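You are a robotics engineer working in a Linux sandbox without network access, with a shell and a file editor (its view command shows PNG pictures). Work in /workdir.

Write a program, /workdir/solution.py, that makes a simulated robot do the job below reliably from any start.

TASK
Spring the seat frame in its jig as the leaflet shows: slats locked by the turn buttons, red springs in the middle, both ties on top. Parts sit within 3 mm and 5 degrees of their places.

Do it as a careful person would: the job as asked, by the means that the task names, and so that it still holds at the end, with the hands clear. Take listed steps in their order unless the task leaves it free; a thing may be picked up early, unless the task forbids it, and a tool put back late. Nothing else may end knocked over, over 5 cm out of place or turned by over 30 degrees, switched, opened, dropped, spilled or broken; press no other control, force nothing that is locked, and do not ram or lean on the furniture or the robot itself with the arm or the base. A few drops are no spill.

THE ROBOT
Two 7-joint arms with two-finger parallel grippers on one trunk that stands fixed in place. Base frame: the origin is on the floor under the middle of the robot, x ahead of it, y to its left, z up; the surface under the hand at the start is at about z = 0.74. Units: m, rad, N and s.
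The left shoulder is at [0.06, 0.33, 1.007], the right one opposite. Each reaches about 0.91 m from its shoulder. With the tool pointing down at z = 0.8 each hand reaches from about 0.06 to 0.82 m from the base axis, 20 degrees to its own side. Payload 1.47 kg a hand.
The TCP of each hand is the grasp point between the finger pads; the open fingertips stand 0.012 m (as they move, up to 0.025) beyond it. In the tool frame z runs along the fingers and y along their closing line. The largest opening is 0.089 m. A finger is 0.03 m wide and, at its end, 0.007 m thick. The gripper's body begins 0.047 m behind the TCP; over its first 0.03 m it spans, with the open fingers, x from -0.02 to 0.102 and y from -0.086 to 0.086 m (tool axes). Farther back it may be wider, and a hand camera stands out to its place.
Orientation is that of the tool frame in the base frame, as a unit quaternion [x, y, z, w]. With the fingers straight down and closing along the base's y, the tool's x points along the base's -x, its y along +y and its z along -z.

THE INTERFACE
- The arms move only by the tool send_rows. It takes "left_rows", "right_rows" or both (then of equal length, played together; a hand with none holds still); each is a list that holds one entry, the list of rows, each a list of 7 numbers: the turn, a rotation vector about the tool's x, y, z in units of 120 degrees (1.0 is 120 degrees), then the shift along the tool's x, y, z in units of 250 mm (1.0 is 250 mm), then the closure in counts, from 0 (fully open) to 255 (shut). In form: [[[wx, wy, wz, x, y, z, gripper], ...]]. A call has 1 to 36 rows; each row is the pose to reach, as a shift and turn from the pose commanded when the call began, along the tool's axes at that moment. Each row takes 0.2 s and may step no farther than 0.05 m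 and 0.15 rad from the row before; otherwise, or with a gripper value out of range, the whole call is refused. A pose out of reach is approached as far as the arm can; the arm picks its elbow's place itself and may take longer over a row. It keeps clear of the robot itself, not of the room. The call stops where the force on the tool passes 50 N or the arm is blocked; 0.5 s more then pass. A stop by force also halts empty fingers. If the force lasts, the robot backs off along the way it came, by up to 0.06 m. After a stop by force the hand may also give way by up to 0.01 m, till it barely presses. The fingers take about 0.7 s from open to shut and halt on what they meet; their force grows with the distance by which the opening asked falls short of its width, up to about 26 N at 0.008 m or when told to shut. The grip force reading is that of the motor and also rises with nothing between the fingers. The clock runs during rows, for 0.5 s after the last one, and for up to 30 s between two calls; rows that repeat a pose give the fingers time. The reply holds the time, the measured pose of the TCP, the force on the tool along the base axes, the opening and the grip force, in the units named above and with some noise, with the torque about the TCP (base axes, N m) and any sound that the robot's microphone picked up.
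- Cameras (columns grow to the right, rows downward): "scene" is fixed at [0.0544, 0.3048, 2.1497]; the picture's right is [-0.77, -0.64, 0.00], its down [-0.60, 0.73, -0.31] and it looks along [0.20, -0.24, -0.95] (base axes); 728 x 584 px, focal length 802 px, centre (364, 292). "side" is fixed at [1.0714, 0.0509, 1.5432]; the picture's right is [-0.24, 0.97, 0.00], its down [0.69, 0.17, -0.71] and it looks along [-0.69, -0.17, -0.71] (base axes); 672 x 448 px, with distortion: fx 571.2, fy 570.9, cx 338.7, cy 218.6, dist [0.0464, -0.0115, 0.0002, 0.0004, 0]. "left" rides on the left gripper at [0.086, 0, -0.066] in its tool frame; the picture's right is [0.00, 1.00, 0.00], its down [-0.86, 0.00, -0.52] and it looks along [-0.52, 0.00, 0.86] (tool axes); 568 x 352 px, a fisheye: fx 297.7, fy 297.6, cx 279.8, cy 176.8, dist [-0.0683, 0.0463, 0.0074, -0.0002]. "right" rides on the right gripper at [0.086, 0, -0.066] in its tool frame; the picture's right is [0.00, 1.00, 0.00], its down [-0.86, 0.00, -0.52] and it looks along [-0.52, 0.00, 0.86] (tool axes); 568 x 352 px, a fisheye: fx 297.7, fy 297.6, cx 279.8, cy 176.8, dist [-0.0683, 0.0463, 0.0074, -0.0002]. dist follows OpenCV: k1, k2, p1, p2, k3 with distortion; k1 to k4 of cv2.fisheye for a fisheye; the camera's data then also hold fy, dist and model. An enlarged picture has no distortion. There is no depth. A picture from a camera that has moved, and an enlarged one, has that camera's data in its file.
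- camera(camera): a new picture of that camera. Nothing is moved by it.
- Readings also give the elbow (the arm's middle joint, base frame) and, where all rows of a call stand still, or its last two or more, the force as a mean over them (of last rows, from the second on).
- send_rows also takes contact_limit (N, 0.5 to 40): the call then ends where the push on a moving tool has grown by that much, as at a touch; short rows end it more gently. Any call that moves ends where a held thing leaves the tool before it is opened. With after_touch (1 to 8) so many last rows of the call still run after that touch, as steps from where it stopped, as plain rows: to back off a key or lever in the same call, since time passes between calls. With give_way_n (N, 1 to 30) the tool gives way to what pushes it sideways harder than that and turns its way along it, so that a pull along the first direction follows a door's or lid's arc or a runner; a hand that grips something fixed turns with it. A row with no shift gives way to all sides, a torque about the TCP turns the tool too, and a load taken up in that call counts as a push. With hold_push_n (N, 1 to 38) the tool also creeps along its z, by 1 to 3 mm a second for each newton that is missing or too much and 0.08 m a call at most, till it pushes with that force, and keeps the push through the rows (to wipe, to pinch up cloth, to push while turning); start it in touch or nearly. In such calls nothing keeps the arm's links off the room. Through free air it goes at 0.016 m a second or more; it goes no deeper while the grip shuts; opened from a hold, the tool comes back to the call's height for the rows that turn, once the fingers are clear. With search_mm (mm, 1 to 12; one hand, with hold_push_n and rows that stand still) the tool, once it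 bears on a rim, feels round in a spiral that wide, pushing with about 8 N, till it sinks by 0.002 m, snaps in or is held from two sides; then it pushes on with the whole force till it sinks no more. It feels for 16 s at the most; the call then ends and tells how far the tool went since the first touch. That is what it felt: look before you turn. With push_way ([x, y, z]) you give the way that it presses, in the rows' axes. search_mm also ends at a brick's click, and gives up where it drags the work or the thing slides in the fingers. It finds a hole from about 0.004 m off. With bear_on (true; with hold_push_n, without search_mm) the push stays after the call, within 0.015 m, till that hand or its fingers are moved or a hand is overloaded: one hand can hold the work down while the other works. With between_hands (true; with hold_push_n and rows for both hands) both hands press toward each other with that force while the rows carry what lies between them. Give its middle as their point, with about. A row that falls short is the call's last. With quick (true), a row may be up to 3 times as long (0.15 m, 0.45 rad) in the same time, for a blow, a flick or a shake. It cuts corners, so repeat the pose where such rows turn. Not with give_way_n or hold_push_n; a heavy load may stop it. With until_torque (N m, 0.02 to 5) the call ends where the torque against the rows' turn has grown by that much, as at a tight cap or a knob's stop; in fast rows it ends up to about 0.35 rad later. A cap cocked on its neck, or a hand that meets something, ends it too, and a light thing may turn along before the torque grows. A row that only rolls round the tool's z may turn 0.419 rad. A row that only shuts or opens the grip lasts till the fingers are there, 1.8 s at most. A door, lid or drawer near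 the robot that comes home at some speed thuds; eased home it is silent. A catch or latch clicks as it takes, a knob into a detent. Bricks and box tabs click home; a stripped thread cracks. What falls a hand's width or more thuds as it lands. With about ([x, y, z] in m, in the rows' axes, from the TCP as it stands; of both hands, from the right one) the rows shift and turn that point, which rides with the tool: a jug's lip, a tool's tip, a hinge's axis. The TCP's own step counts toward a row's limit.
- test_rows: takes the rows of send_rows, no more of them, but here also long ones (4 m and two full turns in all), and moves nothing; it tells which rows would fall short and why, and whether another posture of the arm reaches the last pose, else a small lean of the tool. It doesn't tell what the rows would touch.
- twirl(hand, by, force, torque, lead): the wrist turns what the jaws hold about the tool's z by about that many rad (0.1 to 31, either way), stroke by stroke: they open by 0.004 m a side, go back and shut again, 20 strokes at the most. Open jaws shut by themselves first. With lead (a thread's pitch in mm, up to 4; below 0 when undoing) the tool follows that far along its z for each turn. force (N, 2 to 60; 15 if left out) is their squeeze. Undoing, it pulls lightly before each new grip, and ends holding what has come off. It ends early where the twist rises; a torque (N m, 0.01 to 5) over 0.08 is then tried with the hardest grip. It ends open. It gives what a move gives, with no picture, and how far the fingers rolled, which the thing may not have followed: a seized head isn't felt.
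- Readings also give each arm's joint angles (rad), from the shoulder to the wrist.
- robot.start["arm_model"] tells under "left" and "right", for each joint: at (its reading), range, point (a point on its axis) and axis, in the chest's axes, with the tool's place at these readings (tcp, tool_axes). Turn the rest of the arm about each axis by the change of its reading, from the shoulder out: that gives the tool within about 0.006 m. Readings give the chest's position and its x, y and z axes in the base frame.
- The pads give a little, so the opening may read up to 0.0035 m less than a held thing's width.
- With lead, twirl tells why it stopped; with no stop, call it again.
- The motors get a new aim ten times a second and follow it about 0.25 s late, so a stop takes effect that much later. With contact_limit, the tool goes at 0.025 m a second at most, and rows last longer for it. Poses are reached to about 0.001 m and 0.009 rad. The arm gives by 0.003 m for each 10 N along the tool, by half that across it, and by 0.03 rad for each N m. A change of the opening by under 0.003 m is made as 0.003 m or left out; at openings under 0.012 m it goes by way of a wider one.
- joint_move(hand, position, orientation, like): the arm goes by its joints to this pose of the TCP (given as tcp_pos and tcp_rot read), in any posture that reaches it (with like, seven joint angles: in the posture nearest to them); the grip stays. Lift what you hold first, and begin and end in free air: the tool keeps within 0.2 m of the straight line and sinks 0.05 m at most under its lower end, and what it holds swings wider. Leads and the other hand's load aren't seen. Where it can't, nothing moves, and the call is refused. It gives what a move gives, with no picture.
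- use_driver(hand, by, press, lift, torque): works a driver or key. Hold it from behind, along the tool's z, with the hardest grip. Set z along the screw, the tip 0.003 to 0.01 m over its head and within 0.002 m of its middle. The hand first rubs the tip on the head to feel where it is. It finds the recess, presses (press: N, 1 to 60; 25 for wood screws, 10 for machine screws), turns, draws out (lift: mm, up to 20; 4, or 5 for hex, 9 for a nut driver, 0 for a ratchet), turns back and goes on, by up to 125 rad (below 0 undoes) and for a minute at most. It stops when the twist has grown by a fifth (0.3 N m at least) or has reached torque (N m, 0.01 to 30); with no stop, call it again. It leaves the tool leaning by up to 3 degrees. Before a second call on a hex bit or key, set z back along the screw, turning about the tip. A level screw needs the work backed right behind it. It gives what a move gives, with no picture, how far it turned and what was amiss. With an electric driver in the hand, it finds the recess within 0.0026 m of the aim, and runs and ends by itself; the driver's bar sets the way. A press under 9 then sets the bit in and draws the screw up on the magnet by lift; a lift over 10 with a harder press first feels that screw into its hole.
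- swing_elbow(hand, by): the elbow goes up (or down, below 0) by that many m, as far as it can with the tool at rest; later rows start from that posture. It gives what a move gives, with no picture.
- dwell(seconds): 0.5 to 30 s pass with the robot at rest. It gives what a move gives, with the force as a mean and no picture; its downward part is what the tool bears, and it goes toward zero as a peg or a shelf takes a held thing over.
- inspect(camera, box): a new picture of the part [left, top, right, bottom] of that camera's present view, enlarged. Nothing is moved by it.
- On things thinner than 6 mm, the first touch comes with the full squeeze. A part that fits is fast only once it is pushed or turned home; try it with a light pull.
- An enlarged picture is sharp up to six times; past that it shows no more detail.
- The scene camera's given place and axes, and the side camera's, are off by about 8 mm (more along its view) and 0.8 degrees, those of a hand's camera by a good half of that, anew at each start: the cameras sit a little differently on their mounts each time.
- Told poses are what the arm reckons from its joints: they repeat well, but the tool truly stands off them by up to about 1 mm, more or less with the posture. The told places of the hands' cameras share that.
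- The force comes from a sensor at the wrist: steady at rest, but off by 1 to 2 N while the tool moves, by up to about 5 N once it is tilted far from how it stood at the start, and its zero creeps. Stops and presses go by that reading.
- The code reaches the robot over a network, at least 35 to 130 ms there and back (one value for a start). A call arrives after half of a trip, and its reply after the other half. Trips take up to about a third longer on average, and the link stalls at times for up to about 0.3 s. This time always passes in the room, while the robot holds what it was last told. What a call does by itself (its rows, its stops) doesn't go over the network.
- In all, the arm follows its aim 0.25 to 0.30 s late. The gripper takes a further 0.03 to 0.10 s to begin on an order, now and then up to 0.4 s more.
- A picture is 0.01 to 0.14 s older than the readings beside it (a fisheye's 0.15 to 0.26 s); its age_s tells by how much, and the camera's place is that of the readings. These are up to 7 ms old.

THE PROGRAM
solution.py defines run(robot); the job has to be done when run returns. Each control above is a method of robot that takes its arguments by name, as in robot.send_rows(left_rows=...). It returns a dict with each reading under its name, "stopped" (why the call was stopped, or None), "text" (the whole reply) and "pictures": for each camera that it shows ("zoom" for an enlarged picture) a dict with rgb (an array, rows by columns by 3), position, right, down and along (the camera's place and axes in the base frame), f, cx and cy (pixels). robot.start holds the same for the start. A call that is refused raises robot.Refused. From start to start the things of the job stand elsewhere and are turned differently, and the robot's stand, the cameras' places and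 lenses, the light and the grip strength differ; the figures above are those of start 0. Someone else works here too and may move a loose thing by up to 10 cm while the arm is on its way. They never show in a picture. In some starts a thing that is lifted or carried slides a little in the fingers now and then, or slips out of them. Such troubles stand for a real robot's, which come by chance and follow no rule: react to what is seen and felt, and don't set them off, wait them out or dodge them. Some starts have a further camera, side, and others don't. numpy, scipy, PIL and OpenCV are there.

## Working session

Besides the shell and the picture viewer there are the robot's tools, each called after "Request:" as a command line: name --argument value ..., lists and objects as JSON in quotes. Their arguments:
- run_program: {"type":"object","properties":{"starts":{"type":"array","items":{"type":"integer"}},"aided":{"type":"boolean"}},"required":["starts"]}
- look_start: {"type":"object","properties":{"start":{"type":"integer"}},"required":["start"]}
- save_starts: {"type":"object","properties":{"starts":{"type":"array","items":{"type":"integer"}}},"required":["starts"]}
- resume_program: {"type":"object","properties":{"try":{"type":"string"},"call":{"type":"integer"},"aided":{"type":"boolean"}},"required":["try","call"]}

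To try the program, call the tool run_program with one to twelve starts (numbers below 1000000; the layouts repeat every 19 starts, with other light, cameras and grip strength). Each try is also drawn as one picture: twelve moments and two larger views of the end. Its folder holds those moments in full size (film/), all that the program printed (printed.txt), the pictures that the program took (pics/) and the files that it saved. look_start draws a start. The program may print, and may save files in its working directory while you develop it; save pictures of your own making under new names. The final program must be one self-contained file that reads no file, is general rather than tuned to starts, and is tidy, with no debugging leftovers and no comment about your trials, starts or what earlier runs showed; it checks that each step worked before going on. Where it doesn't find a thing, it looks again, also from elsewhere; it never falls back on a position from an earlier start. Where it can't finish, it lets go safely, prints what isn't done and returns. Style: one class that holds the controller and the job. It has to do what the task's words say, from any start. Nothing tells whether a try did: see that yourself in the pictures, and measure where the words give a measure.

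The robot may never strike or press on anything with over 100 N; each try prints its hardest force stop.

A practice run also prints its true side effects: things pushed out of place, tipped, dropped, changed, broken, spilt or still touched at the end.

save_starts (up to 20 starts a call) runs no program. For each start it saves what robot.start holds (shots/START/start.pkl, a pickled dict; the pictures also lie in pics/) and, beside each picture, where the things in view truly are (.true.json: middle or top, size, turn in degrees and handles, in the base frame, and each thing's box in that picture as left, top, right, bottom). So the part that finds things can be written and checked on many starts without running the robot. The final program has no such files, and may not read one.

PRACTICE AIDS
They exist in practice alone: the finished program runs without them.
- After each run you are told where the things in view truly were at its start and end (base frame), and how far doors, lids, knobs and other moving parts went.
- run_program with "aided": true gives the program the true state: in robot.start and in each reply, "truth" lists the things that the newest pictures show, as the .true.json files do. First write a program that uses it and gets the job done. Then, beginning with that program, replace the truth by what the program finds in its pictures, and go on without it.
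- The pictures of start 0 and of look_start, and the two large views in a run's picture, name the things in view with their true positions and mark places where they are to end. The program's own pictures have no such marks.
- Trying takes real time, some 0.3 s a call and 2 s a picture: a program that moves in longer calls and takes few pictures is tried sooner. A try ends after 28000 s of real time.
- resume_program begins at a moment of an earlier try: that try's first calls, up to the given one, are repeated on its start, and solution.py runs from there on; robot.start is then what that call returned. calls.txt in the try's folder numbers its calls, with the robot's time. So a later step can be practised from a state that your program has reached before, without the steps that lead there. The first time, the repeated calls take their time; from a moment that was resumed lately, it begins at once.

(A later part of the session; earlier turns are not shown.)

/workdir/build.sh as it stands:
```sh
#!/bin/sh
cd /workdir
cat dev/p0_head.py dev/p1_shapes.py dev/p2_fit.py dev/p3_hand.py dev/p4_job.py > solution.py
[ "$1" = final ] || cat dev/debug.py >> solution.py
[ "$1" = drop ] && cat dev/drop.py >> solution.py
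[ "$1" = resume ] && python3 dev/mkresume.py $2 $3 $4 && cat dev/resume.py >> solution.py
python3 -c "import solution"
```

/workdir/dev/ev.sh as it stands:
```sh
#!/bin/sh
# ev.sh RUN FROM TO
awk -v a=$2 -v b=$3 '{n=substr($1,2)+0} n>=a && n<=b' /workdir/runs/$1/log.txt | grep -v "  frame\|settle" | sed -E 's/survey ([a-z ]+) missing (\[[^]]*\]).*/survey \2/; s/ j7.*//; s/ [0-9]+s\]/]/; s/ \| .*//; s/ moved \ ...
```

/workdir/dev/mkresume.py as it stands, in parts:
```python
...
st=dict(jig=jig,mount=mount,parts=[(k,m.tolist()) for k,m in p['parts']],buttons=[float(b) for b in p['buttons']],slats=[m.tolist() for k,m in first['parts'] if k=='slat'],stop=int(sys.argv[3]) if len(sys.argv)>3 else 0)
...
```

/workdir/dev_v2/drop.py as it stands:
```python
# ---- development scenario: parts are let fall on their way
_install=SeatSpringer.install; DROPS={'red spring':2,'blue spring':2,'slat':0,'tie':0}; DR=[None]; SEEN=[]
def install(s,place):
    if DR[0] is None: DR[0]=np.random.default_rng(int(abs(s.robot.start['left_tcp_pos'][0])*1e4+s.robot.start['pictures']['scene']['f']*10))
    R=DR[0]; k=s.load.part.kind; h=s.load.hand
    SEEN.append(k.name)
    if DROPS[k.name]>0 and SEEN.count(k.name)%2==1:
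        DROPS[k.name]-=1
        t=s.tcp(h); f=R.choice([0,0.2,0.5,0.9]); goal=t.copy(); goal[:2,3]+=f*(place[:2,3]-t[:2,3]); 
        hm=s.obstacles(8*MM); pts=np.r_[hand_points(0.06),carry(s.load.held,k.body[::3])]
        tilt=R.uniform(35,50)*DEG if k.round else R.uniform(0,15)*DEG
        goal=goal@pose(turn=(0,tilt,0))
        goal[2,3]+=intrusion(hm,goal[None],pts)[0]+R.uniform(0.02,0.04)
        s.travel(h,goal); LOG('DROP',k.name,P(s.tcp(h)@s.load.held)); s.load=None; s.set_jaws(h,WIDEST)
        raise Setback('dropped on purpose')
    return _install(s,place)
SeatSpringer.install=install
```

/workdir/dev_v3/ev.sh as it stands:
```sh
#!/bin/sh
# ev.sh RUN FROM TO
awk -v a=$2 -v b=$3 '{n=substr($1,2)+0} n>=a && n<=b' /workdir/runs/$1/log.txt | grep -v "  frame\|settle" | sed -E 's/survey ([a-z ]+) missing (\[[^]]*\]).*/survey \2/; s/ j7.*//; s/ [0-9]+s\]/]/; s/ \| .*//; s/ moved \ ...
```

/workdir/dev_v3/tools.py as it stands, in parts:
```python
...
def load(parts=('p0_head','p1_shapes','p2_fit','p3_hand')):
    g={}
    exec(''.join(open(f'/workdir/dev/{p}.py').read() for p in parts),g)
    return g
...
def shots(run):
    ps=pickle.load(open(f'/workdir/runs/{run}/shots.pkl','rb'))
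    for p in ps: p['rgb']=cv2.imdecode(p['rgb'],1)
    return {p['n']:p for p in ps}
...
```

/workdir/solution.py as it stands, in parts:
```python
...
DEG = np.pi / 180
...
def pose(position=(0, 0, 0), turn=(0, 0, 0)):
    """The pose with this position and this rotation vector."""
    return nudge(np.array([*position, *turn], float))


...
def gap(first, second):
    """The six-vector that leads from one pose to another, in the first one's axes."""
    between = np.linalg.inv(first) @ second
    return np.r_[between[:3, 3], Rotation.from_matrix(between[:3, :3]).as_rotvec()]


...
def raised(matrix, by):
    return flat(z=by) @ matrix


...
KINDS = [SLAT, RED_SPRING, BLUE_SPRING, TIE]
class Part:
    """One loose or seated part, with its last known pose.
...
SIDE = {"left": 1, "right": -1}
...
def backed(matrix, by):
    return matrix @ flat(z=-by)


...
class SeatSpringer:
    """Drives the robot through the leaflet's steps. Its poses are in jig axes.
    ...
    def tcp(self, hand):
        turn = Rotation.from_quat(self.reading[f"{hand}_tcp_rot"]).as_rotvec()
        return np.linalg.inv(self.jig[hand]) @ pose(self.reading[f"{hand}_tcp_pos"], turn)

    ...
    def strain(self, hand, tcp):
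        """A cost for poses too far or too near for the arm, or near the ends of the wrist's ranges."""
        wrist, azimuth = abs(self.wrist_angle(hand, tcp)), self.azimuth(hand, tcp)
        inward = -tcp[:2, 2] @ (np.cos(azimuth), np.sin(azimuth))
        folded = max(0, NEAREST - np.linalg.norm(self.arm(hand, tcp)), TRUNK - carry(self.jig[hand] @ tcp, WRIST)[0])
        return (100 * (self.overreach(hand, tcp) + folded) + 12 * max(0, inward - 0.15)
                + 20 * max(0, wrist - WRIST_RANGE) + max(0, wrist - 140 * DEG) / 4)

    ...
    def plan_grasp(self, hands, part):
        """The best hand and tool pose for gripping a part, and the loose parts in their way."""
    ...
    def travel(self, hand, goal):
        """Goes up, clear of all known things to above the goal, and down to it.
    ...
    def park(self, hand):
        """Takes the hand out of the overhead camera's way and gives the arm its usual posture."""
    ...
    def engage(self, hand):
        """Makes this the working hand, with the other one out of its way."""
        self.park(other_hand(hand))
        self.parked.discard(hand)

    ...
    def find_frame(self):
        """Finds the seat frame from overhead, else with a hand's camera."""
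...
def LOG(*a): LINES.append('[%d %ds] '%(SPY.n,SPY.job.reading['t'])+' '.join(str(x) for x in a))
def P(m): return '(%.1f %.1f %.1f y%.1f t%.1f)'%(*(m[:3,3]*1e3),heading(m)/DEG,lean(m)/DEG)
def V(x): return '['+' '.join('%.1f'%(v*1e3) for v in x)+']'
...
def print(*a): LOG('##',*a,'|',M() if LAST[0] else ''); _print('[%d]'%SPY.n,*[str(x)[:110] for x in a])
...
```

Request:
run_program --starts '[22,37,29,35,21,23]'

```text
start 22: the program ran to its end; ended at 1344 s after 642 calls; force stops 0; side effects: none; picture: runs/033_start22/film.png
truly, at the start (base frame, m): steel spring slat middle [0.445, 0.035, 0.766], turned 0.0 degrees; steel spring slat middle [0.445, -0.195, 0.766], turned 0.0 degrees; steel spring slat middle [0.61, -0.305, 0.766], turned -90.0 degrees; steel spring slat middle [0.61, -0.385, 0.766], turned -90.0 degrees; blue coil spring middle [0.505, 0.145, 0.789], turned -90.0 degrees; blue coil spring middle [0.547, 0.23, 0.789], turned -50.0 degrees; red coil spring middle [0.465, 0.23, 0.789], turned -10.0 degrees; red coil spring middle [0.578, 0.145, 0.789], turned 30.0 degrees; red coil spring middle [0.651, 0.145, 0.789], turned 70.0 degrees; red coil spring middle [0.711, 0.23, 0.789], turned 110.0 degrees; blue coil spring middle [0.629, 0.23, 0.789], turned 150.0 degrees; blue coil spring middle [0.724, 0.145, 0.789], turned -170.0 degrees; spring tie middle [0.6, 0.316, 0.763], turned 0.0 degrees; spring tie middle [0.6, -0.47, 0.763], turned 0.0 degrees; front right turn button middle [0.524, -0.142, 0.791], turned to -0.0 degrees (shut 0.0, open 90.0); front left turn button middle [0.524, -0.018, 0.791], turned to -0.0 degrees (shut 0.0, open 90.0)
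truly, at the end (base frame, m): steel spring slat middle [0.616, 0.012, 0.788], turned 90.0 degrees; steel spring slat middle [0.615, -0.049, 0.788], turned 90.0 degrees; steel spring slat middle [0.614, -0.111, 0.788], turned -90.0 degrees; steel spring slat middle [0.614, -0.173, 0.788], turned -90.0 degrees; blue coil spring middle [0.572, -0.174, 0.823], turned -150.0 degrees; blue coil spring middle [0.656, -0.173, 0.823], turned 2.0 degrees; red coil spring middle [0.658, -0.049, 0.823], turned -68.0 degrees; red coil spring middle [0.656, -0.112, 0.823], turned 26.0 degrees; red coil spring middle [0.572, -0.112, 0.823], turned 178.0 degrees; red coil spring middle [0.573, -0.05, 0.823], turned -68.0 degrees; blue coil spring middle [0.657, 0.012, 0.823], turned 76.0 degrees; blue coil spring middle [0.574, 0.013, 0.823], turned -124.0 degrees; spring tie middle [0.572, -0.08, 0.862], turned -91.0 degrees; spring tie middle [0.657, -0.081, 0.862], turned 90.0 degrees; yellow air stapler hose coupler middle [0.356, 0.882, 0.762], turned -82.0 degrees
truly, parts that move: front right turn button turns from 0 (shut) to 90 (open) degrees: -0 at the start, -0 to 89.5 on the way, 89.5 at the end; front left turn button turns from 0 (shut) to 90 (open) degrees: -0 at the start, -0 to 90 on the way, 90 at the end; back left turn button turns from 0 (shut) to 90 (open) degrees: 0 at the start, 0 to 89.5 on the way, 89.5 at the end; back right turn button turns from 0 (shut) to 90 (open) degrees: 0 at the start, 0 to 90 on the way, 90 at the end
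[45] Setback: let fall
[79] Setback: let fall
[109] Setback: let fall
[217] Setback: let fall
[252] Setback: let fall
[321] Setback: the right arm fell short
[378] Setback: let fall
[469] Setback: let fall
[500] Setback: let fall
[528] Setback: let fall
[582] Setback: let fall
[614] Setback: let fall
[642] The seat frame is sprung.

start 37: the program ran to its end; ended at 1325 s after 627 calls; force stops 0; side effects: none; picture: runs/033_start37/film.png
truly, at the start (base frame, m): steel spring slat middle [0.395, 0.035, 0.766], turned 0.0 degrees; steel spring slat middle [0.395, -0.195, 0.766], turned 0.0 degrees; steel spring slat middle [0.56, -0.305, 0.766], turned -90.0 degrees; steel spring slat middle [0.56, -0.385, 0.766], turned -90.0 degrees; blue coil spring middle [0.455, 0.145, 0.789], turned -90.0 degrees; blue coil spring middle [0.497, 0.23, 0.789], turned -50.0 degrees; red coil spring middle [0.415, 0.23, 0.789], turned -10.0 degrees; red coil spring middle [0.528, 0.145, 0.789], turned 30.0 degrees; red coil spring middle [0.601, 0.145, 0.789], turned 70.0 degrees; red coil spring middle [0.661, 0.23, 0.789], turned 110.0 degrees; blue coil spring middle [0.579, 0.23, 0.789], turned 150.0 degrees; blue coil spring middle [0.674, 0.145, 0.789], turned -170.0 degrees; spring tie middle [0.55, 0.316, 0.763], turned 0.0 degrees; spring tie middle [0.55, -0.47, 0.763], turned 0.0 degrees; front right turn button middle [0.474, -0.142, 0.791], turned to -0.0 degrees (shut 0.0, open 90.0); front left turn button middle [0.474, -0.018, 0.791], turned to -0.0 degrees (shut 0.0, open 90.0)
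truly, at the end (base frame, m): steel spring slat middle [0.565, 0.013, 0.788], turned 90.0 degrees; steel spring slat middle [0.565, -0.111, 0.788], turned -90.0 degrees; steel spring slat middle [0.565, -0.049, 0.788], turned -90.0 degrees; steel spring slat middle [0.564, -0.173, 0.788], turned -90.0 degrees; blue coil spring middle [0.523, -0.173, 0.823], turned -39.0 degrees; blue coil spring middle [0.524, 0.013, 0.823], turned 10.0 degrees; red coil spring middle [0.523, -0.049, 0.823], turned 48.0 degrees; red coil spring middle [0.523, -0.112, 0.823], turned 26.0 degrees; red coil spring middle [0.608, -0.111, 0.823], turned -21.0 degrees; red coil spring middle [0.607, -0.05, 0.823], turned 135.0 degrees; blue coil spring middle [0.607, 0.013, 0.823], turned -142.0 degrees; blue coil spring middle [0.607, -0.174, 0.823], turned 161.0 degrees; spring tie middle [0.522, -0.08, 0.862], turned -90.0 degrees; spring tie middle [0.606, -0.08, 0.862], turned -90.0 degrees; yellow air stapler hose coupler middle [0.306, 0.882, 0.762], turned -82.0 degrees; yellow air stapler magazine slide middle [0.415, 0.818, 0.762], slid to 0.0 (shut 0.0, open 0.11)
truly, parts that move: front right turn button turns from 0 (shut) to 90 (open) degrees: -0 at the start, -0 to 90 on the way, 90 at the end; front left turn button turns from 0 (shut) to 90 (open) degrees: -0 at the start, -0 to 90 on the way, 90 at the end; yellow air stapler magazine slide slides from 0 (shut) to 110 (open) mm: 0 at the start, 0 to 0 on the way, 0 at the end; back left turn button turns from 0 (shut) to 90 (open) degrees: 0 at the start, 0 to 90 on the way, 90 at the end; back right turn button turns from 0 (shut) to 90 (open) degrees: 0 at the start, 0 to 90 on the way, 90 at the end
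[45] Setback: let fall
[100] Setback: let fall
[134] Setback: let fall
[253] Setback: let fall
[304] Setback: let fall
[356] Setback: let fall
[408] Setback: let fall
[437] Setback: let fall
[467] Setback: let fall
[563] Setback: let fall
[596] Setback: let fall
[627] The seat frame is sprung.

start 29: the program ran to its end; ended at 1248 s after 610 calls; force stops 0; side effects: none; picture: runs/033_start29/film.png
truly, at the start (base frame, m): steel spring slat middle [0.395, 0.185, 0.766], turned 0.0 degrees; steel spring slat middle [0.395, -0.045, 0.766], turned 0.0 degrees; steel spring slat middle [0.56, -0.155, 0.766], turned -90.0 degrees; steel spring slat middle [0.56, -0.235, 0.766], turned -90.0 degrees; blue coil spring middle [0.455, 0.295, 0.789], turned -90.0 degrees; blue coil spring middle [0.497, 0.38, 0.789], turned -50.0 degrees; red coil spring middle [0.415, 0.38, 0.789], turned -10.0 degrees; red coil spring middle [0.528, 0.295, 0.789], turned 30.0 degrees; red coil spring middle [0.601, 0.295, 0.789], turned 70.0 degrees; red coil spring middle [0.661, 0.38, 0.789], turned 110.0 degrees; blue coil spring middle [0.579, 0.38, 0.789], turned 150.0 degrees; blue coil spring middle [0.674, 0.295, 0.789], turned -170.0 degrees; spring tie middle [0.55, 0.466, 0.763], turned 0.0 degrees; spring tie middle [0.55, -0.32, 0.763], turned 0.0 degrees; front right turn button middle [0.474, 0.008, 0.791], turned to -0.0 degrees (shut 0.0, open 90.0); front left turn button middle [0.474, 0.132, 0.791], turned to -0.0 degrees (shut 0.0, open 90.0)
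truly, at the end (base frame, m): steel spring slat middle [0.564, 0.163, 0.788], turned 90.0 degrees; steel spring slat middle [0.564, 0.102, 0.788], turned 90.0 degrees; steel spring slat middle [0.564, 0.039, 0.788], turned -90.0 degrees; steel spring slat middle [0.564, -0.022, 0.788], turned -90.0 degrees; blue coil spring middle [0.522, -0.022, 0.823], turned -148.0 degrees; blue coil spring middle [0.523, 0.165, 0.823], turned 11.0 degrees; red coil spring middle [0.522, 0.04, 0.823], turned -13.0 degrees; red coil spring middle [0.522, 0.102, 0.823], turned -94.0 degrees; red coil spring middle [0.606, 0.039, 0.823], turned 77.0 degrees; red coil spring middle [0.607, 0.103, 0.823], turned 53.0 degrees; blue coil spring middle [0.606, 0.163, 0.823], turned -155.0 degrees; blue coil spring middle [0.606, -0.022, 0.823], turned -24.0 degrees; spring tie middle [0.523, 0.071, 0.862], turned 90.0 degrees; spring tie middle [0.607, 0.07, 0.862], turned 90.0 degrees
truly, parts that move: front right turn button turns from 0 (shut) to 90 (open) degrees: -0 at the start, -0 to 89.3 on the way, 89.3 at the end; front left turn button turns from 0 (shut) to 90 (open) degrees: -0 at the start, -0 to 89.3 on the way, 89.3 at the end; back left turn button turns from 0 (shut) to 90 (open) degrees: -0 at the start, -0 to 89.8 on the way, 89.8 at the end; back right turn button turns from 0 (shut) to 90 (open) degrees: 0 at the start, 0 to 89.5 on the way, 89.5 at the end
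[45] Setback: let fall
[76] Setback: let fall
[107] Setback: let fall
[220] Setback: let fall
[249] Setback: let fall
[278] Setback: let fall
[349] Setback: a red spring slipped out of the fingers
[350] Setback: stopped in row 3 (left hand): the held thing left the tool; the commanded pose is now the measured on
[387] Setback: let fall
[420] Setback: let fall
[450] Setback: let fall
[547] Setback: let fall
[579] Setback: let fall
[610] The seat frame is sprung.

start 35: the program ran to its end; ended at 1610 s after 778 calls; force stops 0; side effects: none; picture: runs/033_start35/film.png
truly, at the start (base frame, m): steel spring slat middle [0.445, 0.035, 0.766], turned 0.0 degrees; steel spring slat middle [0.445, -0.195, 0.766], turned 0.0 degrees; steel spring slat middle [0.61, -0.305, 0.766], turned -90.0 degrees; steel spring slat middle [0.61, -0.385, 0.766], turned -90.0 degrees; blue coil spring middle [0.505, 0.145, 0.789], turned -90.0 degrees; blue coil spring middle [0.547, 0.23, 0.789], turned -50.0 degrees; red coil spring middle [0.465, 0.23, 0.789], turned -10.0 degrees; red coil spring middle [0.578, 0.145, 0.789], turned 30.0 degrees; red coil spring middle [0.651, 0.145, 0.789], turned 70.0 degrees; red coil spring middle [0.711, 0.23, 0.789], turned 110.0 degrees; blue coil spring middle [0.629, 0.23, 0.789], turned 150.0 degrees; blue coil spring middle [0.724, 0.145, 0.789], turned -170.0 degrees; spring tie middle [0.6, 0.316, 0.763], turned 0.0 degrees; spring tie middle [0.6, -0.47, 0.763], turned 0.0 degrees; front right turn button middle [0.524, -0.142, 0.791], turned to -0.0 degrees (shut 0.0, open 90.0); front left turn button middle [0.524, -0.018, 0.791], turned to -0.0 degrees (shut 0.0, open 90.0)
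truly, at the end (base frame, m): steel spring slat middle [0.615, 0.014, 0.788], turned -90.0 degrees; steel spring slat middle [0.614, -0.049, 0.788], turned -90.0 degrees; steel spring slat middle [0.614, -0.111, 0.788], turned -90.0 degrees; steel spring slat middle [0.613, -0.173, 0.788], turned -90.0 degrees; blue coil spring middle [0.572, -0.173, 0.823], turned -161.0 degrees; blue coil spring middle [0.656, -0.173, 0.823], turned 0.0 degrees; red coil spring middle [0.656, -0.049, 0.823], turned 53.0 degrees; red coil spring middle [0.657, -0.112, 0.823], turned -34.0 degrees; red coil spring middle [0.572, -0.111, 0.823], turned -104.0 degrees; red coil spring middle [0.573, -0.049, 0.823], turned -58.0 degrees; blue coil spring middle [0.656, 0.012, 0.823], turned 97.0 degrees; blue coil spring middle [0.573, 0.014, 0.823], turned 119.0 degrees; spring tie middle [0.572, -0.08, 0.862], turned -90.0 degrees; spring tie middle [0.656, -0.08, 0.862], turned 90.0 degrees; yellow air stapler hose coupler middle [0.356, 0.882, 0.762], turned -82.0 degrees
truly, parts that move: front right turn button turns from 0 (shut) to 90 (open) degrees: -0 at the start, -0 to 90 on the way, 90 at the end; front left turn button turns from 0 (shut) to 90 (open) degrees: -0 at the start, -0 to 89.6 on the way, 89.6 at the end; back right turn button turns from 0 (shut) to 90 (open) degrees: -0 at the start, -0 to 89.4 on the way, 89.4 at the end; back left turn button turns from 0 (shut) to 90 (open) degrees: 0 at the start, 0 to 89.6 on the way, 89.6 at the end
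[45] Setback: let fall
[81] Setback: let fall
[120] Setback: let fall
[152] Setback: the fingers did not get hold of a slat
[172] Setback: a slat slipped out of the fingers
[324] Setback: let fall
[333] Setback: a red spring is not where it was expected
[359] Setback: a red spring is not where it was expected
[391] Setback: let fall
[441] Setback: let fall
[495] Setback: stopped in row 5 (right hand): the held thing left the tool; the commanded pose is now the measured o
[496] Setback: a red spring slipped out of the fingers
[528] Setback: a red spring slipped out of the fingers
[563] Setback: let fall
[613] Setback: let fall
[642] Setback: let fall
[714] Setback: let fall
[747] Setback: let fall
[778] The seat frame is sprung.

start 21: the program ran to its end; ended at 1660 s after 888 calls; force stops 0; side effects: ss spring on the floor; picture: runs/033_start21/film.png
truly, at the start (base frame, m): steel spring slat middle [0.345, 0.085, 0.766], turned 0.0 degrees; steel spring slat middle [0.345, -0.145, 0.766], turned 0.0 degrees; steel spring slat middle [0.51, -0.255, 0.766], turned -90.0 degrees; steel spring slat middle [0.51, -0.335, 0.766], turned -90.0 degrees; blue coil spring middle [0.405, 0.195, 0.789], turned -90.0 degrees; blue coil spring middle [0.447, 0.28, 0.789], turned -50.0 degrees; red coil spring middle [0.365, 0.28, 0.789], turned -10.0 degrees; red coil spring middle [0.478, 0.195, 0.789], turned 30.0 degrees; red coil spring middle [0.551, 0.195, 0.789], turned 70.0 degrees; red coil spring middle [0.611, 0.28, 0.789], turned 110.0 degrees; blue coil spring middle [0.529, 0.28, 0.789], turned 150.0 degrees; blue coil spring middle [0.624, 0.195, 0.789], turned -170.0 degrees; spring tie middle [0.5, 0.366, 0.763], turned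 0.0 degrees; spring tie middle [0.525, -0.45, 0.763], turned -17.0 degrees; front right turn button middle [0.424, -0.092, 0.791], turned to 0.0 degrees (shut 0.0, open 90.0); front left turn button middle [0.424, 0.032, 0.791], turned to 0.0 degrees (shut 0.0, open 90.0)
truly, at the end (base frame, m): steel spring slat middle [0.515, 0.063, 0.788], turned 90.0 degrees; steel spring slat middle [0.516, 0.001, 0.788], turned -90.0 degrees; steel spring slat middle [0.515, -0.061, 0.788], turned -90.0 degrees; steel spring slat middle [0.516, -0.123, 0.788], turned -90.0 degrees; blue coil spring middle [0.473, -0.122, 0.823], turned -27.0 degrees; blue coil spring middle [0.473, 0.063, 0.823], turned -82.0 degrees; red coil spring middle [0.472, 0.001, 0.823], turned 13.0 degrees; red coil spring middle [0.474, -0.062, 0.823], turned 9.0 degrees; red coil spring middle [0.557, -0.061, 0.823], turned 67.0 degrees; red coil spring middle [0.558, 0.001, 0.823], turned 102.0 degrees; blue coil spring middle [0.399, -0.184, 0.025], turned 77.0 degrees; blue coil spring middle [0.557, 0.063, 0.823], turned -112.0 degrees; spring tie middle [0.5, 0.366, 0.763], turned 0.0 degrees; spring tie middle [0.525, -0.45, 0.763], turned -17.0 degrees; yellow air stapler magazine slide middle [0.365, 0.868, 0.762], slid to 0.0 (shut 0.0, open 0.11)
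truly, parts that move: front right turn button turns from 0 (shut) to 90 (open) degrees: 0 at the start, 0 to 90 on the way, 90 at the end; front left turn button turns from 0 (shut) to 90 (open) degrees: 0 at the start, 0 to 89.7 on the way, 89.7 at the end; yellow air stapler magazine slide slides from 0 (shut) to 110 (open) mm: 0 at the start, 0 to 0 on the way, 0 at the end; back left turn button turns from 0 (shut) to 90 (open) degrees: 0 at the start, 0 to 89.8 on the way, 89.8 at the end; back right turn button turns from 0 (shut) to 90 (open) degrees: 0 at the start, 0 to 89.9 on the way, 89.9 at the end
[45] Setback: let fall
[75] Setback: let fall
[110] Setback: let fall
[211] Setback: a red spring is not where it was expected
[224] Setback: let fall
[253] Setback: let fall
[284] Setback: let fall
[397] Setback: let fall
[454] Setback: let fall
[508] Setback: let fall
[556] Setback: a blue spring can't be found
[586] Setback: a blue spring can't be found
[616] Setback: a blue spring can't be found
[646] Setback: a blue spring can't be found
[676] Setback: a blue spring can't be found
[706] Setback: a blue spring can't be found
[736] Setback: a blue spring can't be found
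[766] Setback: a blue spring can't be found
[796] Setback: a blue spring can't be found
[826] Setback: a blue spring can't be found
[856] Setback: a blue spring can't be found
[886] Setback: a blue spring can't be found
[888] Not done: 1 x blue spring, 2 x tie

start 23: the program ran to its end; ended at 1367 s after 660 calls; force stops 0; side effects: none; picture: runs/033_start23/film.png
truly, at the start (base frame, m): steel spring slat middle [0.395, 0.135, 0.766], turned 0.0 degrees; steel spring slat middle [0.395, -0.095, 0.766], turned 0.0 degrees; steel spring slat middle [0.56, -0.205, 0.766], turned -90.0 degrees; steel spring slat middle [0.56, -0.285, 0.766], turned -90.0 degrees; blue coil spring middle [0.455, 0.245, 0.789], turned -90.0 degrees; blue coil spring middle [0.497, 0.33, 0.789], turned -50.0 degrees; red coil spring middle [0.415, 0.33, 0.789], turned -10.0 degrees; red coil spring middle [0.528, 0.245, 0.789], turned 30.0 degrees; red coil spring middle [0.601, 0.245, 0.789], turned 70.0 degrees; red coil spring middle [0.661, 0.33, 0.789], turned 110.0 degrees; blue coil spring middle [0.579, 0.33, 0.789], turned 150.0 degrees; blue coil spring middle [0.674, 0.245, 0.789], turned -170.0 degrees; spring tie middle [0.55, 0.416, 0.763], turned 0.0 degrees; spring tie middle [0.55, -0.37, 0.763], turned 0.0 degrees; front right turn button middle [0.474, -0.042, 0.791], turned to -0.0 degrees (shut 0.0, open 90.0); front left turn button middle [0.474, 0.082, 0.791], turned to -0.0 degrees (shut 0.0, open 90.0)
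truly, at the end (base frame, m): steel spring slat middle [0.564, 0.112, 0.788], turned 90.0 degrees; steel spring slat middle [0.565, 0.05, 0.788], turned 90.0 degrees; steel spring slat middle [0.565, -0.012, 0.788], turned -90.0 degrees; steel spring slat middle [0.565, -0.074, 0.788], turned -90.0 degrees; blue coil spring middle [0.523, -0.074, 0.823], turned -29.0 degrees; blue coil spring middle [0.607, -0.074, 0.823], turned -132.0 degrees; red coil spring middle [0.523, 0.051, 0.823], turned 12.0 degrees; red coil spring middle [0.523, -0.012, 0.823], turned 28.0 degrees; red coil spring middle [0.606, -0.012, 0.823], turned -133.0 degrees; red coil spring middle [0.607, 0.05, 0.823], turned 115.0 degrees; blue coil spring middle [0.608, 0.111, 0.823], turned -163.0 degrees; blue coil spring middle [0.523, 0.111, 0.823], turned 48.0 degrees; spring tie middle [0.607, 0.019, 0.862], turned -90.0 degrees; spring tie middle [0.522, 0.019, 0.862], turned 90.0 degrees
truly, parts that move: front right turn button turns from 0 (shut) to 90 (open) degrees: -0 at the start, -0 to 90 on the way, 90 at the end; front left turn button turns from 0 (shut) to 90 (open) degrees: -0 at the start, -0 to 90 on the way, 90 at the end; back right turn button turns from 0 (shut) to 90 (open) degrees: -0 at the start, -0 to 89.6 on the way, 89.6 at the end; back left turn button turns from 0 (shut) to 90 (open) degrees: 0 at the start, 0 to 90 on the way, 90 at the end
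[45] Setback: let fall
[79] Setback: let fall
[93] Setback: the fingers did not get hold of a slat
[108] Setback: a slat slipped out of the fingers
[124] Setback: let fall
[160] Setback: a slat slipped out of the fingers
[274] Setback: let fall
[303] Setback: let fall
[332] Setback: let fall
[427] Setback: let fall
[456] Setback: let fall
[484] Setback: let fall
[598] Setback: let fall
[629] Setback: let fall
[660] The seat frame is sprung.
```

```bash
cd /workdir; echo == 22; dev/ev.sh 033_start22 252 345; echo == 21; dev/ev.sh 033_start21 205 224;  dev/ev.sh 033_start21 495 530; echo == 23; dev/ev.sh 033_start23 79 175
```

```text
== 22
[252] ## Setback: let fall
[258] survey [0, 0, 0, 0]
[258] PICK left red (4.9 104.9 12.8 y132.5 t58.9)  pitch 0 span 52
[261]   locate (3.5 105.9 17.0 y122.3 t59.4) 0.63 0.63 seen 1.00
[263]   approach False [0.2 0.5 0.4 4.2 1.4 0.7]
[265]   approach True [-19.5 -1.1 -1.6 -4.1 -4.4 -8.5]
[265]   gripped w 0.0524 held [-30.7 0.0 23.3]
[265]  aside (115.0 320.0 7.5 y-90.0 t0.0) slant 60
[269]   load True 0.60 0.57 seen 0.91
[271]   approach True [1.3 -0.9 1.5 8.8 2.0 -3.8]
[279] survey [0, 0, 0, 0]
[279] PICK right red (-149.7 309.9 5.5 y-12.0 t0.4)  pitch 0 span 52
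[283]   locate (-150.6 309.6 6.7 y-10.8 t0.2) 0.77 0.76 seen 1.00
[285]   approach False [0.4 -0.0 0.6 -1.5 2.2 -2.5]
[286]   gripped w 0.0516 held [0.5 0.0 42.3]
[286]  install (42.0 31.0 40.5 y0.0 t0.0)
[290]   load True 0.73 0.72 seen 0.90
[292]   approach False [-0.2 -0.2 1.9 -2.9 -4.4 -0.0]
[297]   locate (42.5 31.1 40.6 y-62.4 t0.1) 0.76 0.75 seen 1.00
[297]   released (42.9 31.8 40.1 y-62.0 t0.1)
[297] PICK left red (16.6 227.0 -7.8 y1.1 t89.8)  pitch 0 span 52
[302]   locate (15.7 227.3 -5.3 y1.7 t89.6) 0.83 0.83 seen 1.00
[304]   approach False [0.2 0.2 -0.4 -2.8 2.7 -2.0]
[305]   gripped w 0.0524 held [36.2 0.0 5.7]
[305]  aside (-145.0 300.0 7.5 y0.0 t0.0) slant 90
[309]   load True 0.80 0.79 seen 0.87
[311]   approach True [-0.5 0.3 1.5 0.5 6.2 4.2]
[319] survey [0, 0, 0, 0]
[319] PICK right red (-142.9 300.4 -9.2 y86.3 t89.5)  pitch 45 span 52
[320] TEXT t: 680.9 left_tcp_pos: [0.2004, 0.62, 1.0801] left_tcp_rot: [1.0, -0.002, 0.0, -0.001] left_contact_force: [0.1, 0
[321] TEXT t: 681.7 left_tcp_pos: [0.2004, 0.6199, 1.0801] left_tcp_rot: [1.0, -0.002, 0.0, -0.001] left_contact_force: [0.0,
[321] ## Setback: the right arm fell short
[328] survey [0, 0, 0, 0]
[328] PICK right red (-142.9 300.4 -9.2 y86.3 t89.5)  pitch 0 span 52
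[332]   locate (-144.0 299.3 -5.1 y85.5 t89.7) 0.88 0.88 seen 1.00
[334]   approach False [0.1 -0.3 0.2 -3.8 6.2 2.9]
[335]   gripped w 0.0524 held [-36.1 0.0 6.5]
[335]  aside (-145.0 -260.0 7.5 y-45.0 t0.0) slant 89
[339]   load True 0.71 0.69 seen 0.76
[341]   approach True [-0.5 -0.3 2.0 -2.1 -0.6 6.0]
== 21
[208] survey [0, 0, 0, 0]
[208] PICK left red (-36.9 225.1 6.9 y30.1 t0.3)  pitch 0 span 52
[211] ## Setback: a red is not where it was expected
[217] survey [0, 0, 0, 0]
[217] PICK left red (-21.9 198.7 7.1 y32.7 t0.3)  pitch 0 span 52
[220]   locate (-21.6 198.6 6.6 y32.5 t0.3) 0.74 0.73 seen 1.00
[222]   approach False [0.1 -0.0 0.4 -6.2 1.1 -0.8]
[223]   gripped w 0.0515 held [0.2 0.0 42.2]
[223]  install (-42.0 -31.0 40.5 y0.0 t0.0)
[223] DROP red row 11 (-36.3 33.5 65.7 y30.7 t0.1)
[224] ## Setback: let fall
[495]   approach True [-0.4 0.3 1.5 -2.3 1.1 2.7]
[499]   locate (-42.4 -92.2 40.2 y-27.4 t0.2) 0.73 0.72 seen 1.00
[499]   released (-42.6 -92.1 40.1 y-27.6 t0.3)
[499] PICK left blue (-67.6 310.4 5.5 y-44.6 t0.4)  pitch 0 span 52
[504]   locate (-67.5 310.7 6.1 y-49.7 t0.3) 0.78 0.78 seen 1.00
[506]   approach False [-0.3 0.2 -0.9 -3.5 -0.8 1.6]
[507]   gripped w 0.0518 held [-0.3 -0.0 41.0]
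[507]  install (-42.0 93.0 40.5 y0.0 t0.0)
[507] DROP blue row 7 (-55.7 209.5 41.3 y-21.9 t0.2)
[508] ## Setback: let fall
== 23
[79] ## Setback: let fall
[85] survey [0, 0, 0, 0]
[85] PICK left slat (-119.6 137.6 7.8 y118.1 t16.1)  pitch 16 span 28
[88]   locate (-124.0 138.1 -4.7 y117.7 t14.5) 0.97 0.97 seen 1.00
[90]   approach True [0.4 -0.2 13.0 2.7 3.7 -2.9]
[93] ## Setback: the fingers did not get hold of a slat
[99] survey [0, 0, 0, 0]
[99] PICK left slat (-123.8 138.8 -4.6 y117.7 t14.5)  pitch 14 span 43
[103]   locate (-124.0 137.7 -4.9 y117.5 t14.5) 0.98 0.98 seen 0.87
[105]   approach True [0.1 -0.1 4.1 -1.7 -3.5 -3.6]
[107]   gripped w 0.0428 held [0.0 -42.0 28.7]
[107]  install (0.0 93.0 0.0 y0.0 t0.0)
[108] STOP stopped in row 10 (left hand): the held thing left the tool; the commanded pose is now the measured one
[108] ## Setback: a slat slipped out of the fingers
[115] survey [0, 0, 0, 0]
[115] PICK left slat (-125.9 147.5 -10.2 y119.6 t13.5)  pitch 14 span 43
[119]   locate (-125.1 146.4 -5.5 y119.5 t14.2) 0.99 0.99 seen 0.85
[121]   approach True [0.1 0.4 3.7 1.8 3.8 3.1]
[123]   gripped w 0.0428 held [-0.0 -42.0 28.4]
[123]  install (0.0 93.0 0.0 y0.0 t0.0)
[123] DROP slat row 7 (-107.1 128.9 53.2 y129.8 t11.7)
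[124] ## Setback: let fall
[130] survey [0, 0, 0, 0]
[130] PICK left slat (-125.3 141.5 -8.5 y122.1 t14.2)  pitch 14 span 43
[134]   locate (-124.5 140.6 -5.0 y122.1 t13.9) 0.98 0.98 seen 0.85
[136]   approach True [1.3 0.4 4.1 -3.8 -2.3 1.3]
[138]   gripped w 0.0428 held [0.8 -42.0 28.2]
[138]  install (0.0 93.0 0.0 y0.0 t0.0)
[141]   load True 0.76 0.49 seen 0.61
[146]   approach False [0.0 -0.4 1.6 -3.1 0.5 -1.4]
[151]   locate (-0.7 92.4 -0.2 y179.8 t0.2) 0.95 0.95 seen 0.86
[151]   released (-0.4 92.5 -0.5 y179.8 t0.2)
[151] PICK right slat (-4.5 -224.8 -19.7 y0.0 t4.6)  pitch 5 span 28
[156]   locate (-6.2 -224.9 -22.8 y0.0 t0.1) 0.99 0.98 seen 1.00
[158]   approach False [-0.1 -0.5 -0.7 0.1 3.9 0.4]
[159]   gripped w 0.0281 held [-0.1 0.0 18.0]
[159]  install (0.0 -31.0 0.0 y0.0 t0.0)
[160] STOP stopped in row 6 (right hand): the held thing left the tool; the commanded pose is now the measured one
[160] ## Setback: a slat slipped out of the fingers
[166] survey [0, 0, 0, 0]
[166] PICK right slat (-3.9 -216.9 -20.7 y-0.1 t4.8)  pitch 5 span 28
[169]   locate (-5.4 -216.9 -22.7 y-0.0 t0.2) 0.98 0.98 seen 0.99
[171]   approach False [-0.3 -0.4 -0.1 2.1 1.9 -0.8]
[172]   gripped w 0.0281 held [-0.3 -0.0 18.2]
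[172]  install (0.0 -31.0 0.0 y0.0 t0.0)
[175]   load True 0.92 0.91 seen 0.65
```

```bash
cd /workdir && echo == 29; dev/ev.sh 033_start29 325 378; sed -n 346,352p runs/033_start29/calls.txt; echo == 35; dev/ev.sh 033_start35 322 392; dev/ev.sh 033_start35 478 545
```

```text
== 29
[325]   locate (-144.7 -260.7 -5.3 y43.6 t89.7) 0.93 0.92 seen 1.00
[327]   approach False [-0.3 0.1 0.0 2.0 4.4 1.7]
[328]   gripped w 0.0524 held [25.4 0.0 31.1]
[328]  aside (-155.0 -250.0 7.5 y0.0 t0.0) slant 45
[332]   load True 0.91 0.90 seen 0.88
[334]   approach False [1.0 -0.7 2.0 -5.5 0.2 2.2]
[342] survey [0, 0, 0, 0]
[342] PICK left red (-136.7 -244.1 6.1 y8.3 t0.3)  pitch 0 span 52
[345]   locate (-139.0 -242.5 6.9 y11.5 t0.3) 0.73 0.73 seen 1.00
[347]   approach False [-0.2 -0.7 0.2 -2.4 4.1 4.6]
[348]   gripped w 0.0517 held [0.7 0.0 42.0]
[348]  install (-42.0 31.0 40.5 y0.0 t0.0)
[349] STOP stopped in row 10 (left hand): the held thing left the tool; the commanded pose is now the measured one
[349] ## Setback: a red slipped out of the fingers
[350] STOP stopped in row 3 (left hand): the held thing left the tool; the commanded pose is now the measured one
[350] ## Setback: stopped in row 3 (left hand): the held thing left the tool; the commanded pose is now the measured one
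[356] survey [0, 0, 0, 0]
[356] PICK left red (-163.5 -129.4 6.0 y28.2 t0.3)  pitch 0 span 52
[359]   locate (-165.3 -128.0 6.7 y33.3 t0.3) 0.73 0.72 seen 1.00
[361]   approach False [0.4 -0.0 -0.2 0.3 0.8 -1.1]
[362]   gripped w 0.0519 held [0.5 0.0 41.6]
[362]  install (-42.0 31.0 40.5 y0.0 t0.0)
[365]   load True 0.81 0.74 seen 0.91
[369]   approach False [-0.2 -0.0 1.7 2.1 3.8 -0.0]
[374]   locate (-43.0 32.1 39.7 y87.1 t0.3) 0.75 0.74 seen 1.00
[374]   released (-41.8 30.9 40.0 y87.3 t0.2)
346 710.8 s send_rows
347 716.1 s send_rows
348 717.7 s send_rows
349 720.6 s send_rows
350 721.7 s send_rows
351 726.6 s send_rows
352 727.5 s joint_move
== 35
[322]   approach False [0.1 -0.6 -0.2 2.8 -1.8 2.2]
[323]   gripped w 0.0517 held [-0.1 0.0 41.7]
[323]  install (42.0 -31.0 40.5 y0.0 t0.0)
[323] DROP red row 7 (-3.0 114.1 65.9 y31.8 t0.2)
[324] ## Setback: let fall
[330] survey [0, 0, 0, 0]
[330] PICK right red (-1.3 134.2 16.6 y43.2 t4.3)  pitch 4 span 52
[333] ## Setback: a red is not where it was expected
[339] survey [0, 0, 0, 0]
[339] PICK left red (-3.6 82.5 21.3 y162.1 t48.7)  pitch 45 span 52
[342]   locate (-4.1 82.3 21.1 y164.1 t48.3) 0.82 0.80 seen 1.00
[344]   approach False [0.3 0.5 0.6 0.6 -2.3 -0.8]
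[345]   gripped w 0.0525 held [2.3 -0.0 42.4]
[345]  aside (-165.0 110.0 7.5 y0.0 t0.0) slant 3
[348]   load True 0.77 0.77 seen 0.92
[350]   approach True [0.3 -0.0 2.8 -1.0 -3.1 4.3]
[354]   locate (-164.2 110.1 6.7 y148.8 t0.2) 0.83 0.82 seen 1.00
[354]   released (-163.2 109.6 7.0 y149.0 t0.1)
[354] PICK right red (-163.2 109.6 7.0 y149.0 t0.1)  pitch 0 span 52
[359] ## Setback: a red is not where it was expected
[365] survey [0, 0, 0, 0]
[365] PICK right red (-162.5 141.2 6.0 y153.7 t0.1)  pitch 0 span 52
[368]   locate (-162.8 141.3 7.2 y151.6 t0.1) 0.79 0.78 seen 1.00
[370]   approach False [-0.0 -0.3 -0.0 -1.9 -0.1 -1.2]
[371]   gripped w 0.05 held [0.1 -0.0 41.8]
[371]  install (42.0 -31.0 40.5 y0.0 t0.0)
[374]   load True 0.84 0.83 seen 0.91
[377]   approach False [-0.7 -0.3 1.7 -2.4 -4.6 0.0]
[382]   locate (41.2 -31.0 40.2 y147.9 t0.4) 0.80 0.79 seen 1.00
[382]   released (42.3 -31.3 40.2 y148.1 t0.4)
[382] PICK left red (36.2 225.3 6.3 y71.2 t0.3)  pitch 0 span 52
[387]   locate (35.3 225.2 6.4 y75.1 t0.4) 0.74 0.74 seen 1.00
[389]   approach False [0.4 -0.2 0.5 -2.3 -0.0 -0.9]
[390]   gripped w 0.0512 held [-0.0 0.0 42.1]
[390]  install (-42.0 -31.0 40.5 y0.0 t0.0)
[390] DROP red row 12 (-29.5 10.3 65.9 y79.2 t0.1)
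[391] ## Setback: let fall
[478]   load True 0.86 0.85 seen 0.91
[480]   approach True [-0.0 0.4 2.4 0.6 0.3 -0.2]
[488] survey [0, 0, 0, 0]
[488] PICK right red (-2.1 -282.3 -6.3 y140.6 t89.7)  pitch 45 span 52
[491]   locate (-2.7 -281.5 -5.2 y140.4 t89.7) 0.94 0.93 seen 1.00
[493]   approach False [-0.1 0.3 0.1 6.6 -2.1 3.4]
[494]   gripped w 0.0525 held [25.0 0.0 31.4]
[494]  aside (-25.0 -310.0 7.5 y0.0 t0.0) slant 44
[495] STOP stopped in row 5 (right hand): the held thing left the tool; the commanded pose is now the measured one
[495] ## Setback: stopped in row 5 (right hand): the held thing left the tool; the commanded pose is now the measured one
[495]  aside (-25.0 -310.0 7.5 y0.0 t0.0) slant 44
[496] ## Setback: a red slipped out of the fingers
[502] survey [0, 0, 0, 0]
[502] PICK right red (-4.4 -287.6 -7.1 y140.3 t89.9)  pitch 45 span 52
[505]   locate (-5.4 -286.6 -5.2 y140.0 t90.0) 0.92 0.92 seen 1.00
[507]   approach False [-0.5 -0.2 0.0 2.7 -1.3 -1.3]
[508]   gripped w 0.0525 held [24.9 0.0 31.6]
[508]  aside (-25.0 -310.0 7.5 y0.0 t0.0) slant 45
[511]   load True 0.96 0.94 seen 0.90
[513]   approach True [0.6 0.1 1.8 -1.5 3.4 -0.6]
[521] survey [0, 0, 0, 0]
[521] PICK right red (-20.0 -293.6 6.7 y-153.9 t0.3)  pitch 0 span 52
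[524]   locate (-21.0 -292.4 6.6 y-157.5 t0.1) 0.77 0.76 seen 1.00
[526]   approach False [-0.3 -0.4 0.5 6.3 -2.1 -2.0]
[527]   gripped w 0.0512 held [-0.4 0.0 42.3]
[527]  install (-42.0 31.0 40.5 y0.0 t0.0)
[528] STOP stopped in row 16 (right hand): the held thing left the tool; the commanded pose is now the measured one
[528] ## Setback: a red slipped out of the fingers
[534] survey [0, 0, 0, 0]
[534] PICK right red (-158.8 -147.1 6.6 y-176.5 t0.2)  pitch 0 span 52
[537]   locate (-159.5 -146.4 6.7 y-171.0 t0.1) 0.79 0.77 seen 1.00
[539]   approach False [0.6 0.2 -0.3 -7.1 -0.7 0.8]
[540]   gripped w 0.0517 held [0.5 0.0 41.5]
[540]  install (-42.0 31.0 40.5 y0.0 t0.0)
[543]   load True 0.81 0.78 seen 0.89
[545]   approach False [-0.4 0.5 1.6 0.6 -3.7 0.1]
```

```bash
cd /workdir && ./build.sh && cat >> solution.py <<'E'
_follow=SeatSpringer.follow
def follow(s,hand,poses,**lim):
    batch=poses[::-(len(poses)//36+1)][::-1]
    steps=[gap(s.tcp(hand),t) for t in batch]
    rows=[[*(st[3:]/(120*DEG)).tolist(),*(st[:3]/0.25).tolist(),s.closure[hand]] for st in steps]
    r=s.robot._r.test_rows(**{hand+'_rows':[rows]})
    LOG('TEST',len(rows),r['text'])
    try: _follow(s,hand,poses,**lim)
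    finally: LOG('  at',P(s.tcp(hand)),'want',P(poses[-1]),V(gap(s.tcp(hand),poses[-1])),s.reading[hand+'_joint angles'],s.reading[hand+'_elbow'],s.reading['text'][-400:])
def exp(s):
    s.find_frame()
    SeatSpringer.follow=follow
    K={k.name:k for k in KINDS}
    s.jig={k:np.array(JIG) for k in s.jig}
    s.parts=[Part(K[k],np.array(m)) for k,m in PARTS]
    p=[q for q in s.parts if abs(q.pose[0,3]+0.1429)<0.002][0]
    hand,g,_=s.plan_grasp(list(SIDE),p)
    LOG(hand,P(g),g[:3,2],s.strain(hand,g))
    s.engage(hand)
    try: s.travel(hand,raised(backed(g,0.058),0.02))
    except Setback as e: LOG(e)
    try: s.park(hand)
    except Setback as e: LOG(e)
SeatSpringer.run=exp
E
python3 - <<'E' >> /workdir/solution.py
import pickle
S=pickle.load(open('/workdir/runs/033_start22/shots.pkl','rb'))
p=[p for p in S if p['n']>=322][0]
print('PARTS=',[(k,m.tolist()) for k,m in p['parts']])
print('JIG=',[q for q in S if q['cam']=='right'][-1]['jig'].tolist())
E
```

```text
(no output)
```

Request:
run_program --starts '[22]'

```text
start 22: the program ran to its end; ended at 24 s after 9 calls; force stops 0; side effects: none; picture: runs/034_start22/film.png
truly, at the start (base frame, m): steel spring slat middle [0.445, 0.035, 0.766], turned 0.0 degrees; steel spring slat middle [0.445, -0.195, 0.766], turned 0.0 degrees; steel spring slat middle [0.61, -0.305, 0.766], turned -90.0 degrees; steel spring slat middle [0.61, -0.385, 0.766], turned -90.0 degrees; blue coil spring middle [0.505, 0.145, 0.789], turned -90.0 degrees; blue coil spring middle [0.547, 0.23, 0.789], turned -50.0 degrees; red coil spring middle [0.465, 0.23, 0.789], turned -10.0 degrees; red coil spring middle [0.578, 0.145, 0.789], turned 30.0 degrees; red coil spring middle [0.651, 0.145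, 0.789], turned 70.0 degrees; red coil spring middle [0.711, 0.23, 0.789], turned 110.0 degrees; blue coil spring middle [0.629, 0.23, 0.789], turned 150.0 degrees; blue coil spring middle [0.724, 0.145, 0.789], turned -170.0 degrees; spring tie middle [0.6, 0.316, 0.763], turned 0.0 degrees; spring tie middle [0.6, -0.47, 0.763], turned 0.0 degrees; front right turn button middle [0.524, -0.142, 0.791], turned to -0.0 degrees (shut 0.0, open 90.0); front left turn button middle [0.524, -0.018, 0.791], turned to -0.0 degrees (shut 0.0, open 90.0)
truly, at the end (base frame, m): steel spring slat middle [0.445, 0.035, 0.766], turned 0.0 degrees; steel spring slat middle [0.445, -0.195, 0.766], turned 0.0 degrees; steel spring slat middle [0.61, -0.305, 0.766], turned -90.0 degrees; steel spring slat middle [0.61, -0.385, 0.766], turned -90.0 degrees; blue coil spring middle [0.505, 0.145, 0.789], turned -90.0 degrees; blue coil spring middle [0.547, 0.23, 0.789], turned -50.0 degrees; red coil spring middle [0.465, 0.23, 0.789], turned -10.0 degrees; red coil spring middle [0.578, 0.145, 0.789], turned 30.0 degrees; red coil spring middle [0.651, 0.145, 0.789], turned 70.0 degrees; red coil spring middle [0.711, 0.23, 0.789], turned 110.0 degrees; blue coil spring middle [0.629, 0.23, 0.789], turned 150.0 degrees; blue coil spring middle [0.724, 0.145, 0.789], turned -170.0 degrees; spring tie middle [0.6, 0.316, 0.763], turned 0.0 degrees; spring tie middle [0.6, -0.47, 0.763], turned 0.0 degrees; yellow air stapler hose coupler middle [0.356, 0.882, 0.762], turned -82.0 degrees
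truly, parts that move: front right turn button turns from 0 (shut) to 90 (open) degrees: -0 at the start, -0 to -0 on the way, -0 at the end; front left turn button turns from 0 (shut) to 90 (open) degrees: -0 at the start, -0 to -0 on the way, -0 at the end
```

```bash
cd /workdir && cut -c1-700 runs/034_start22/log.txt
```

```text
[4 5s] frame (610.5 -78.2 790.6 y-0.4 t0.9) 0.99 0.99 seen 0.79
[4 5s] right (-182.8 304.1 -4.9 y-5.4 t135.0) [ 0.70398665 -0.06635357 -0.70710678] 0.0
[4 5s] TEST 26 right hand would fall short: row 24, 25, 26 (row 24: the arm would meet the other arm; short by 0.023 m and 0.017 rad; no clear posture reaches the last pose from here; it does with the tool turned by [0.192, -0.017, 0.192] rad about the base axes)
[5 5s] TEXT t: 15.2 left_tcp_pos: [0.1999, 0.6198, 1.0802] left_tcp_rot: [1.0, 0.001, 0.002, -0.001] left_contact_force: [0.2, 0.1, -0.4] left_moment: [-0.01, 0.03, 0.0] left_grip_width: 0.0888 left_finger_force: 0.0 left_joint angles: [-1.072, -0.534, -0.037, 2.211, -0.017, 1.461, -1.101] left_elbow: [0.0079, 
[5 15s]   at (-234.0 285.2 81.8 y-4.4 t136.2) want (-223.6 308.0 56.1 y-5.4 t135.0) [-11.5 -23.7 24.3 -0.2 21.7 11.9] [0.871, 0.606, 0.461, 1.709, -1.213, 1.101, 2.053] [0.1739, -0.1579, 1.2208] 71, 0.606, 0.461, 1.709, -1.213, 1.101, 2.053]
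right_elbow: [0.1739, -0.1579, 1.2208]
right hand out of reach, approached as far as the arm can: row 24 (row 24: the arm would meet the other arm; short by 0.023 m and 0.017 rad)
right joints allow a turn about the tool's z of: [1.047, -5.061]
chest position: [0.0, 0.0001, 1.0071]
chest axes: [[1.0, 0.0001, 0.0], [-0.0001, 1.0, 0.0], [0.0, 0.0, 1.0]]
[5 15s] the right arm fell short
[5 15s] TEST 24 every row is in reach
[6 21s]   at (-414.2 -541.3 294.2 y0.1 t179.5) want (-414.6 -540.6 298.1 y0.1 t180.0) [-0.4 -0.7 -3.9 -8.0 2.0 0.0] [0.576, -1.281, -0.778, 2.11, -0.84, 2.028, -0.157] [-0.1459, -0.5081, 1.127] ]
right_mean force: [-0.45, -0.38, 0.27]
right_moment: [-0.02, -0.02, 0.01]
right_grip_width: 0.0888
right_finger_force: 0.0
right_joint angles: [0.576, -1.281, -0.778, 2.11, -0.84, 2.028, -0.157]
right_elbow: [-0.1459, -0.5081, 1.127]
right joints allow a turn about the tool's z of: [4.014, -3.316]
chest position: [0.0, -0.0, 1.0071]
chest axes: [[1.0, 0.0, 0.0], [0.0, 1.0, 0.0], [0.0, 0.0, 1.0]]
[7 23s] cpu 2
```

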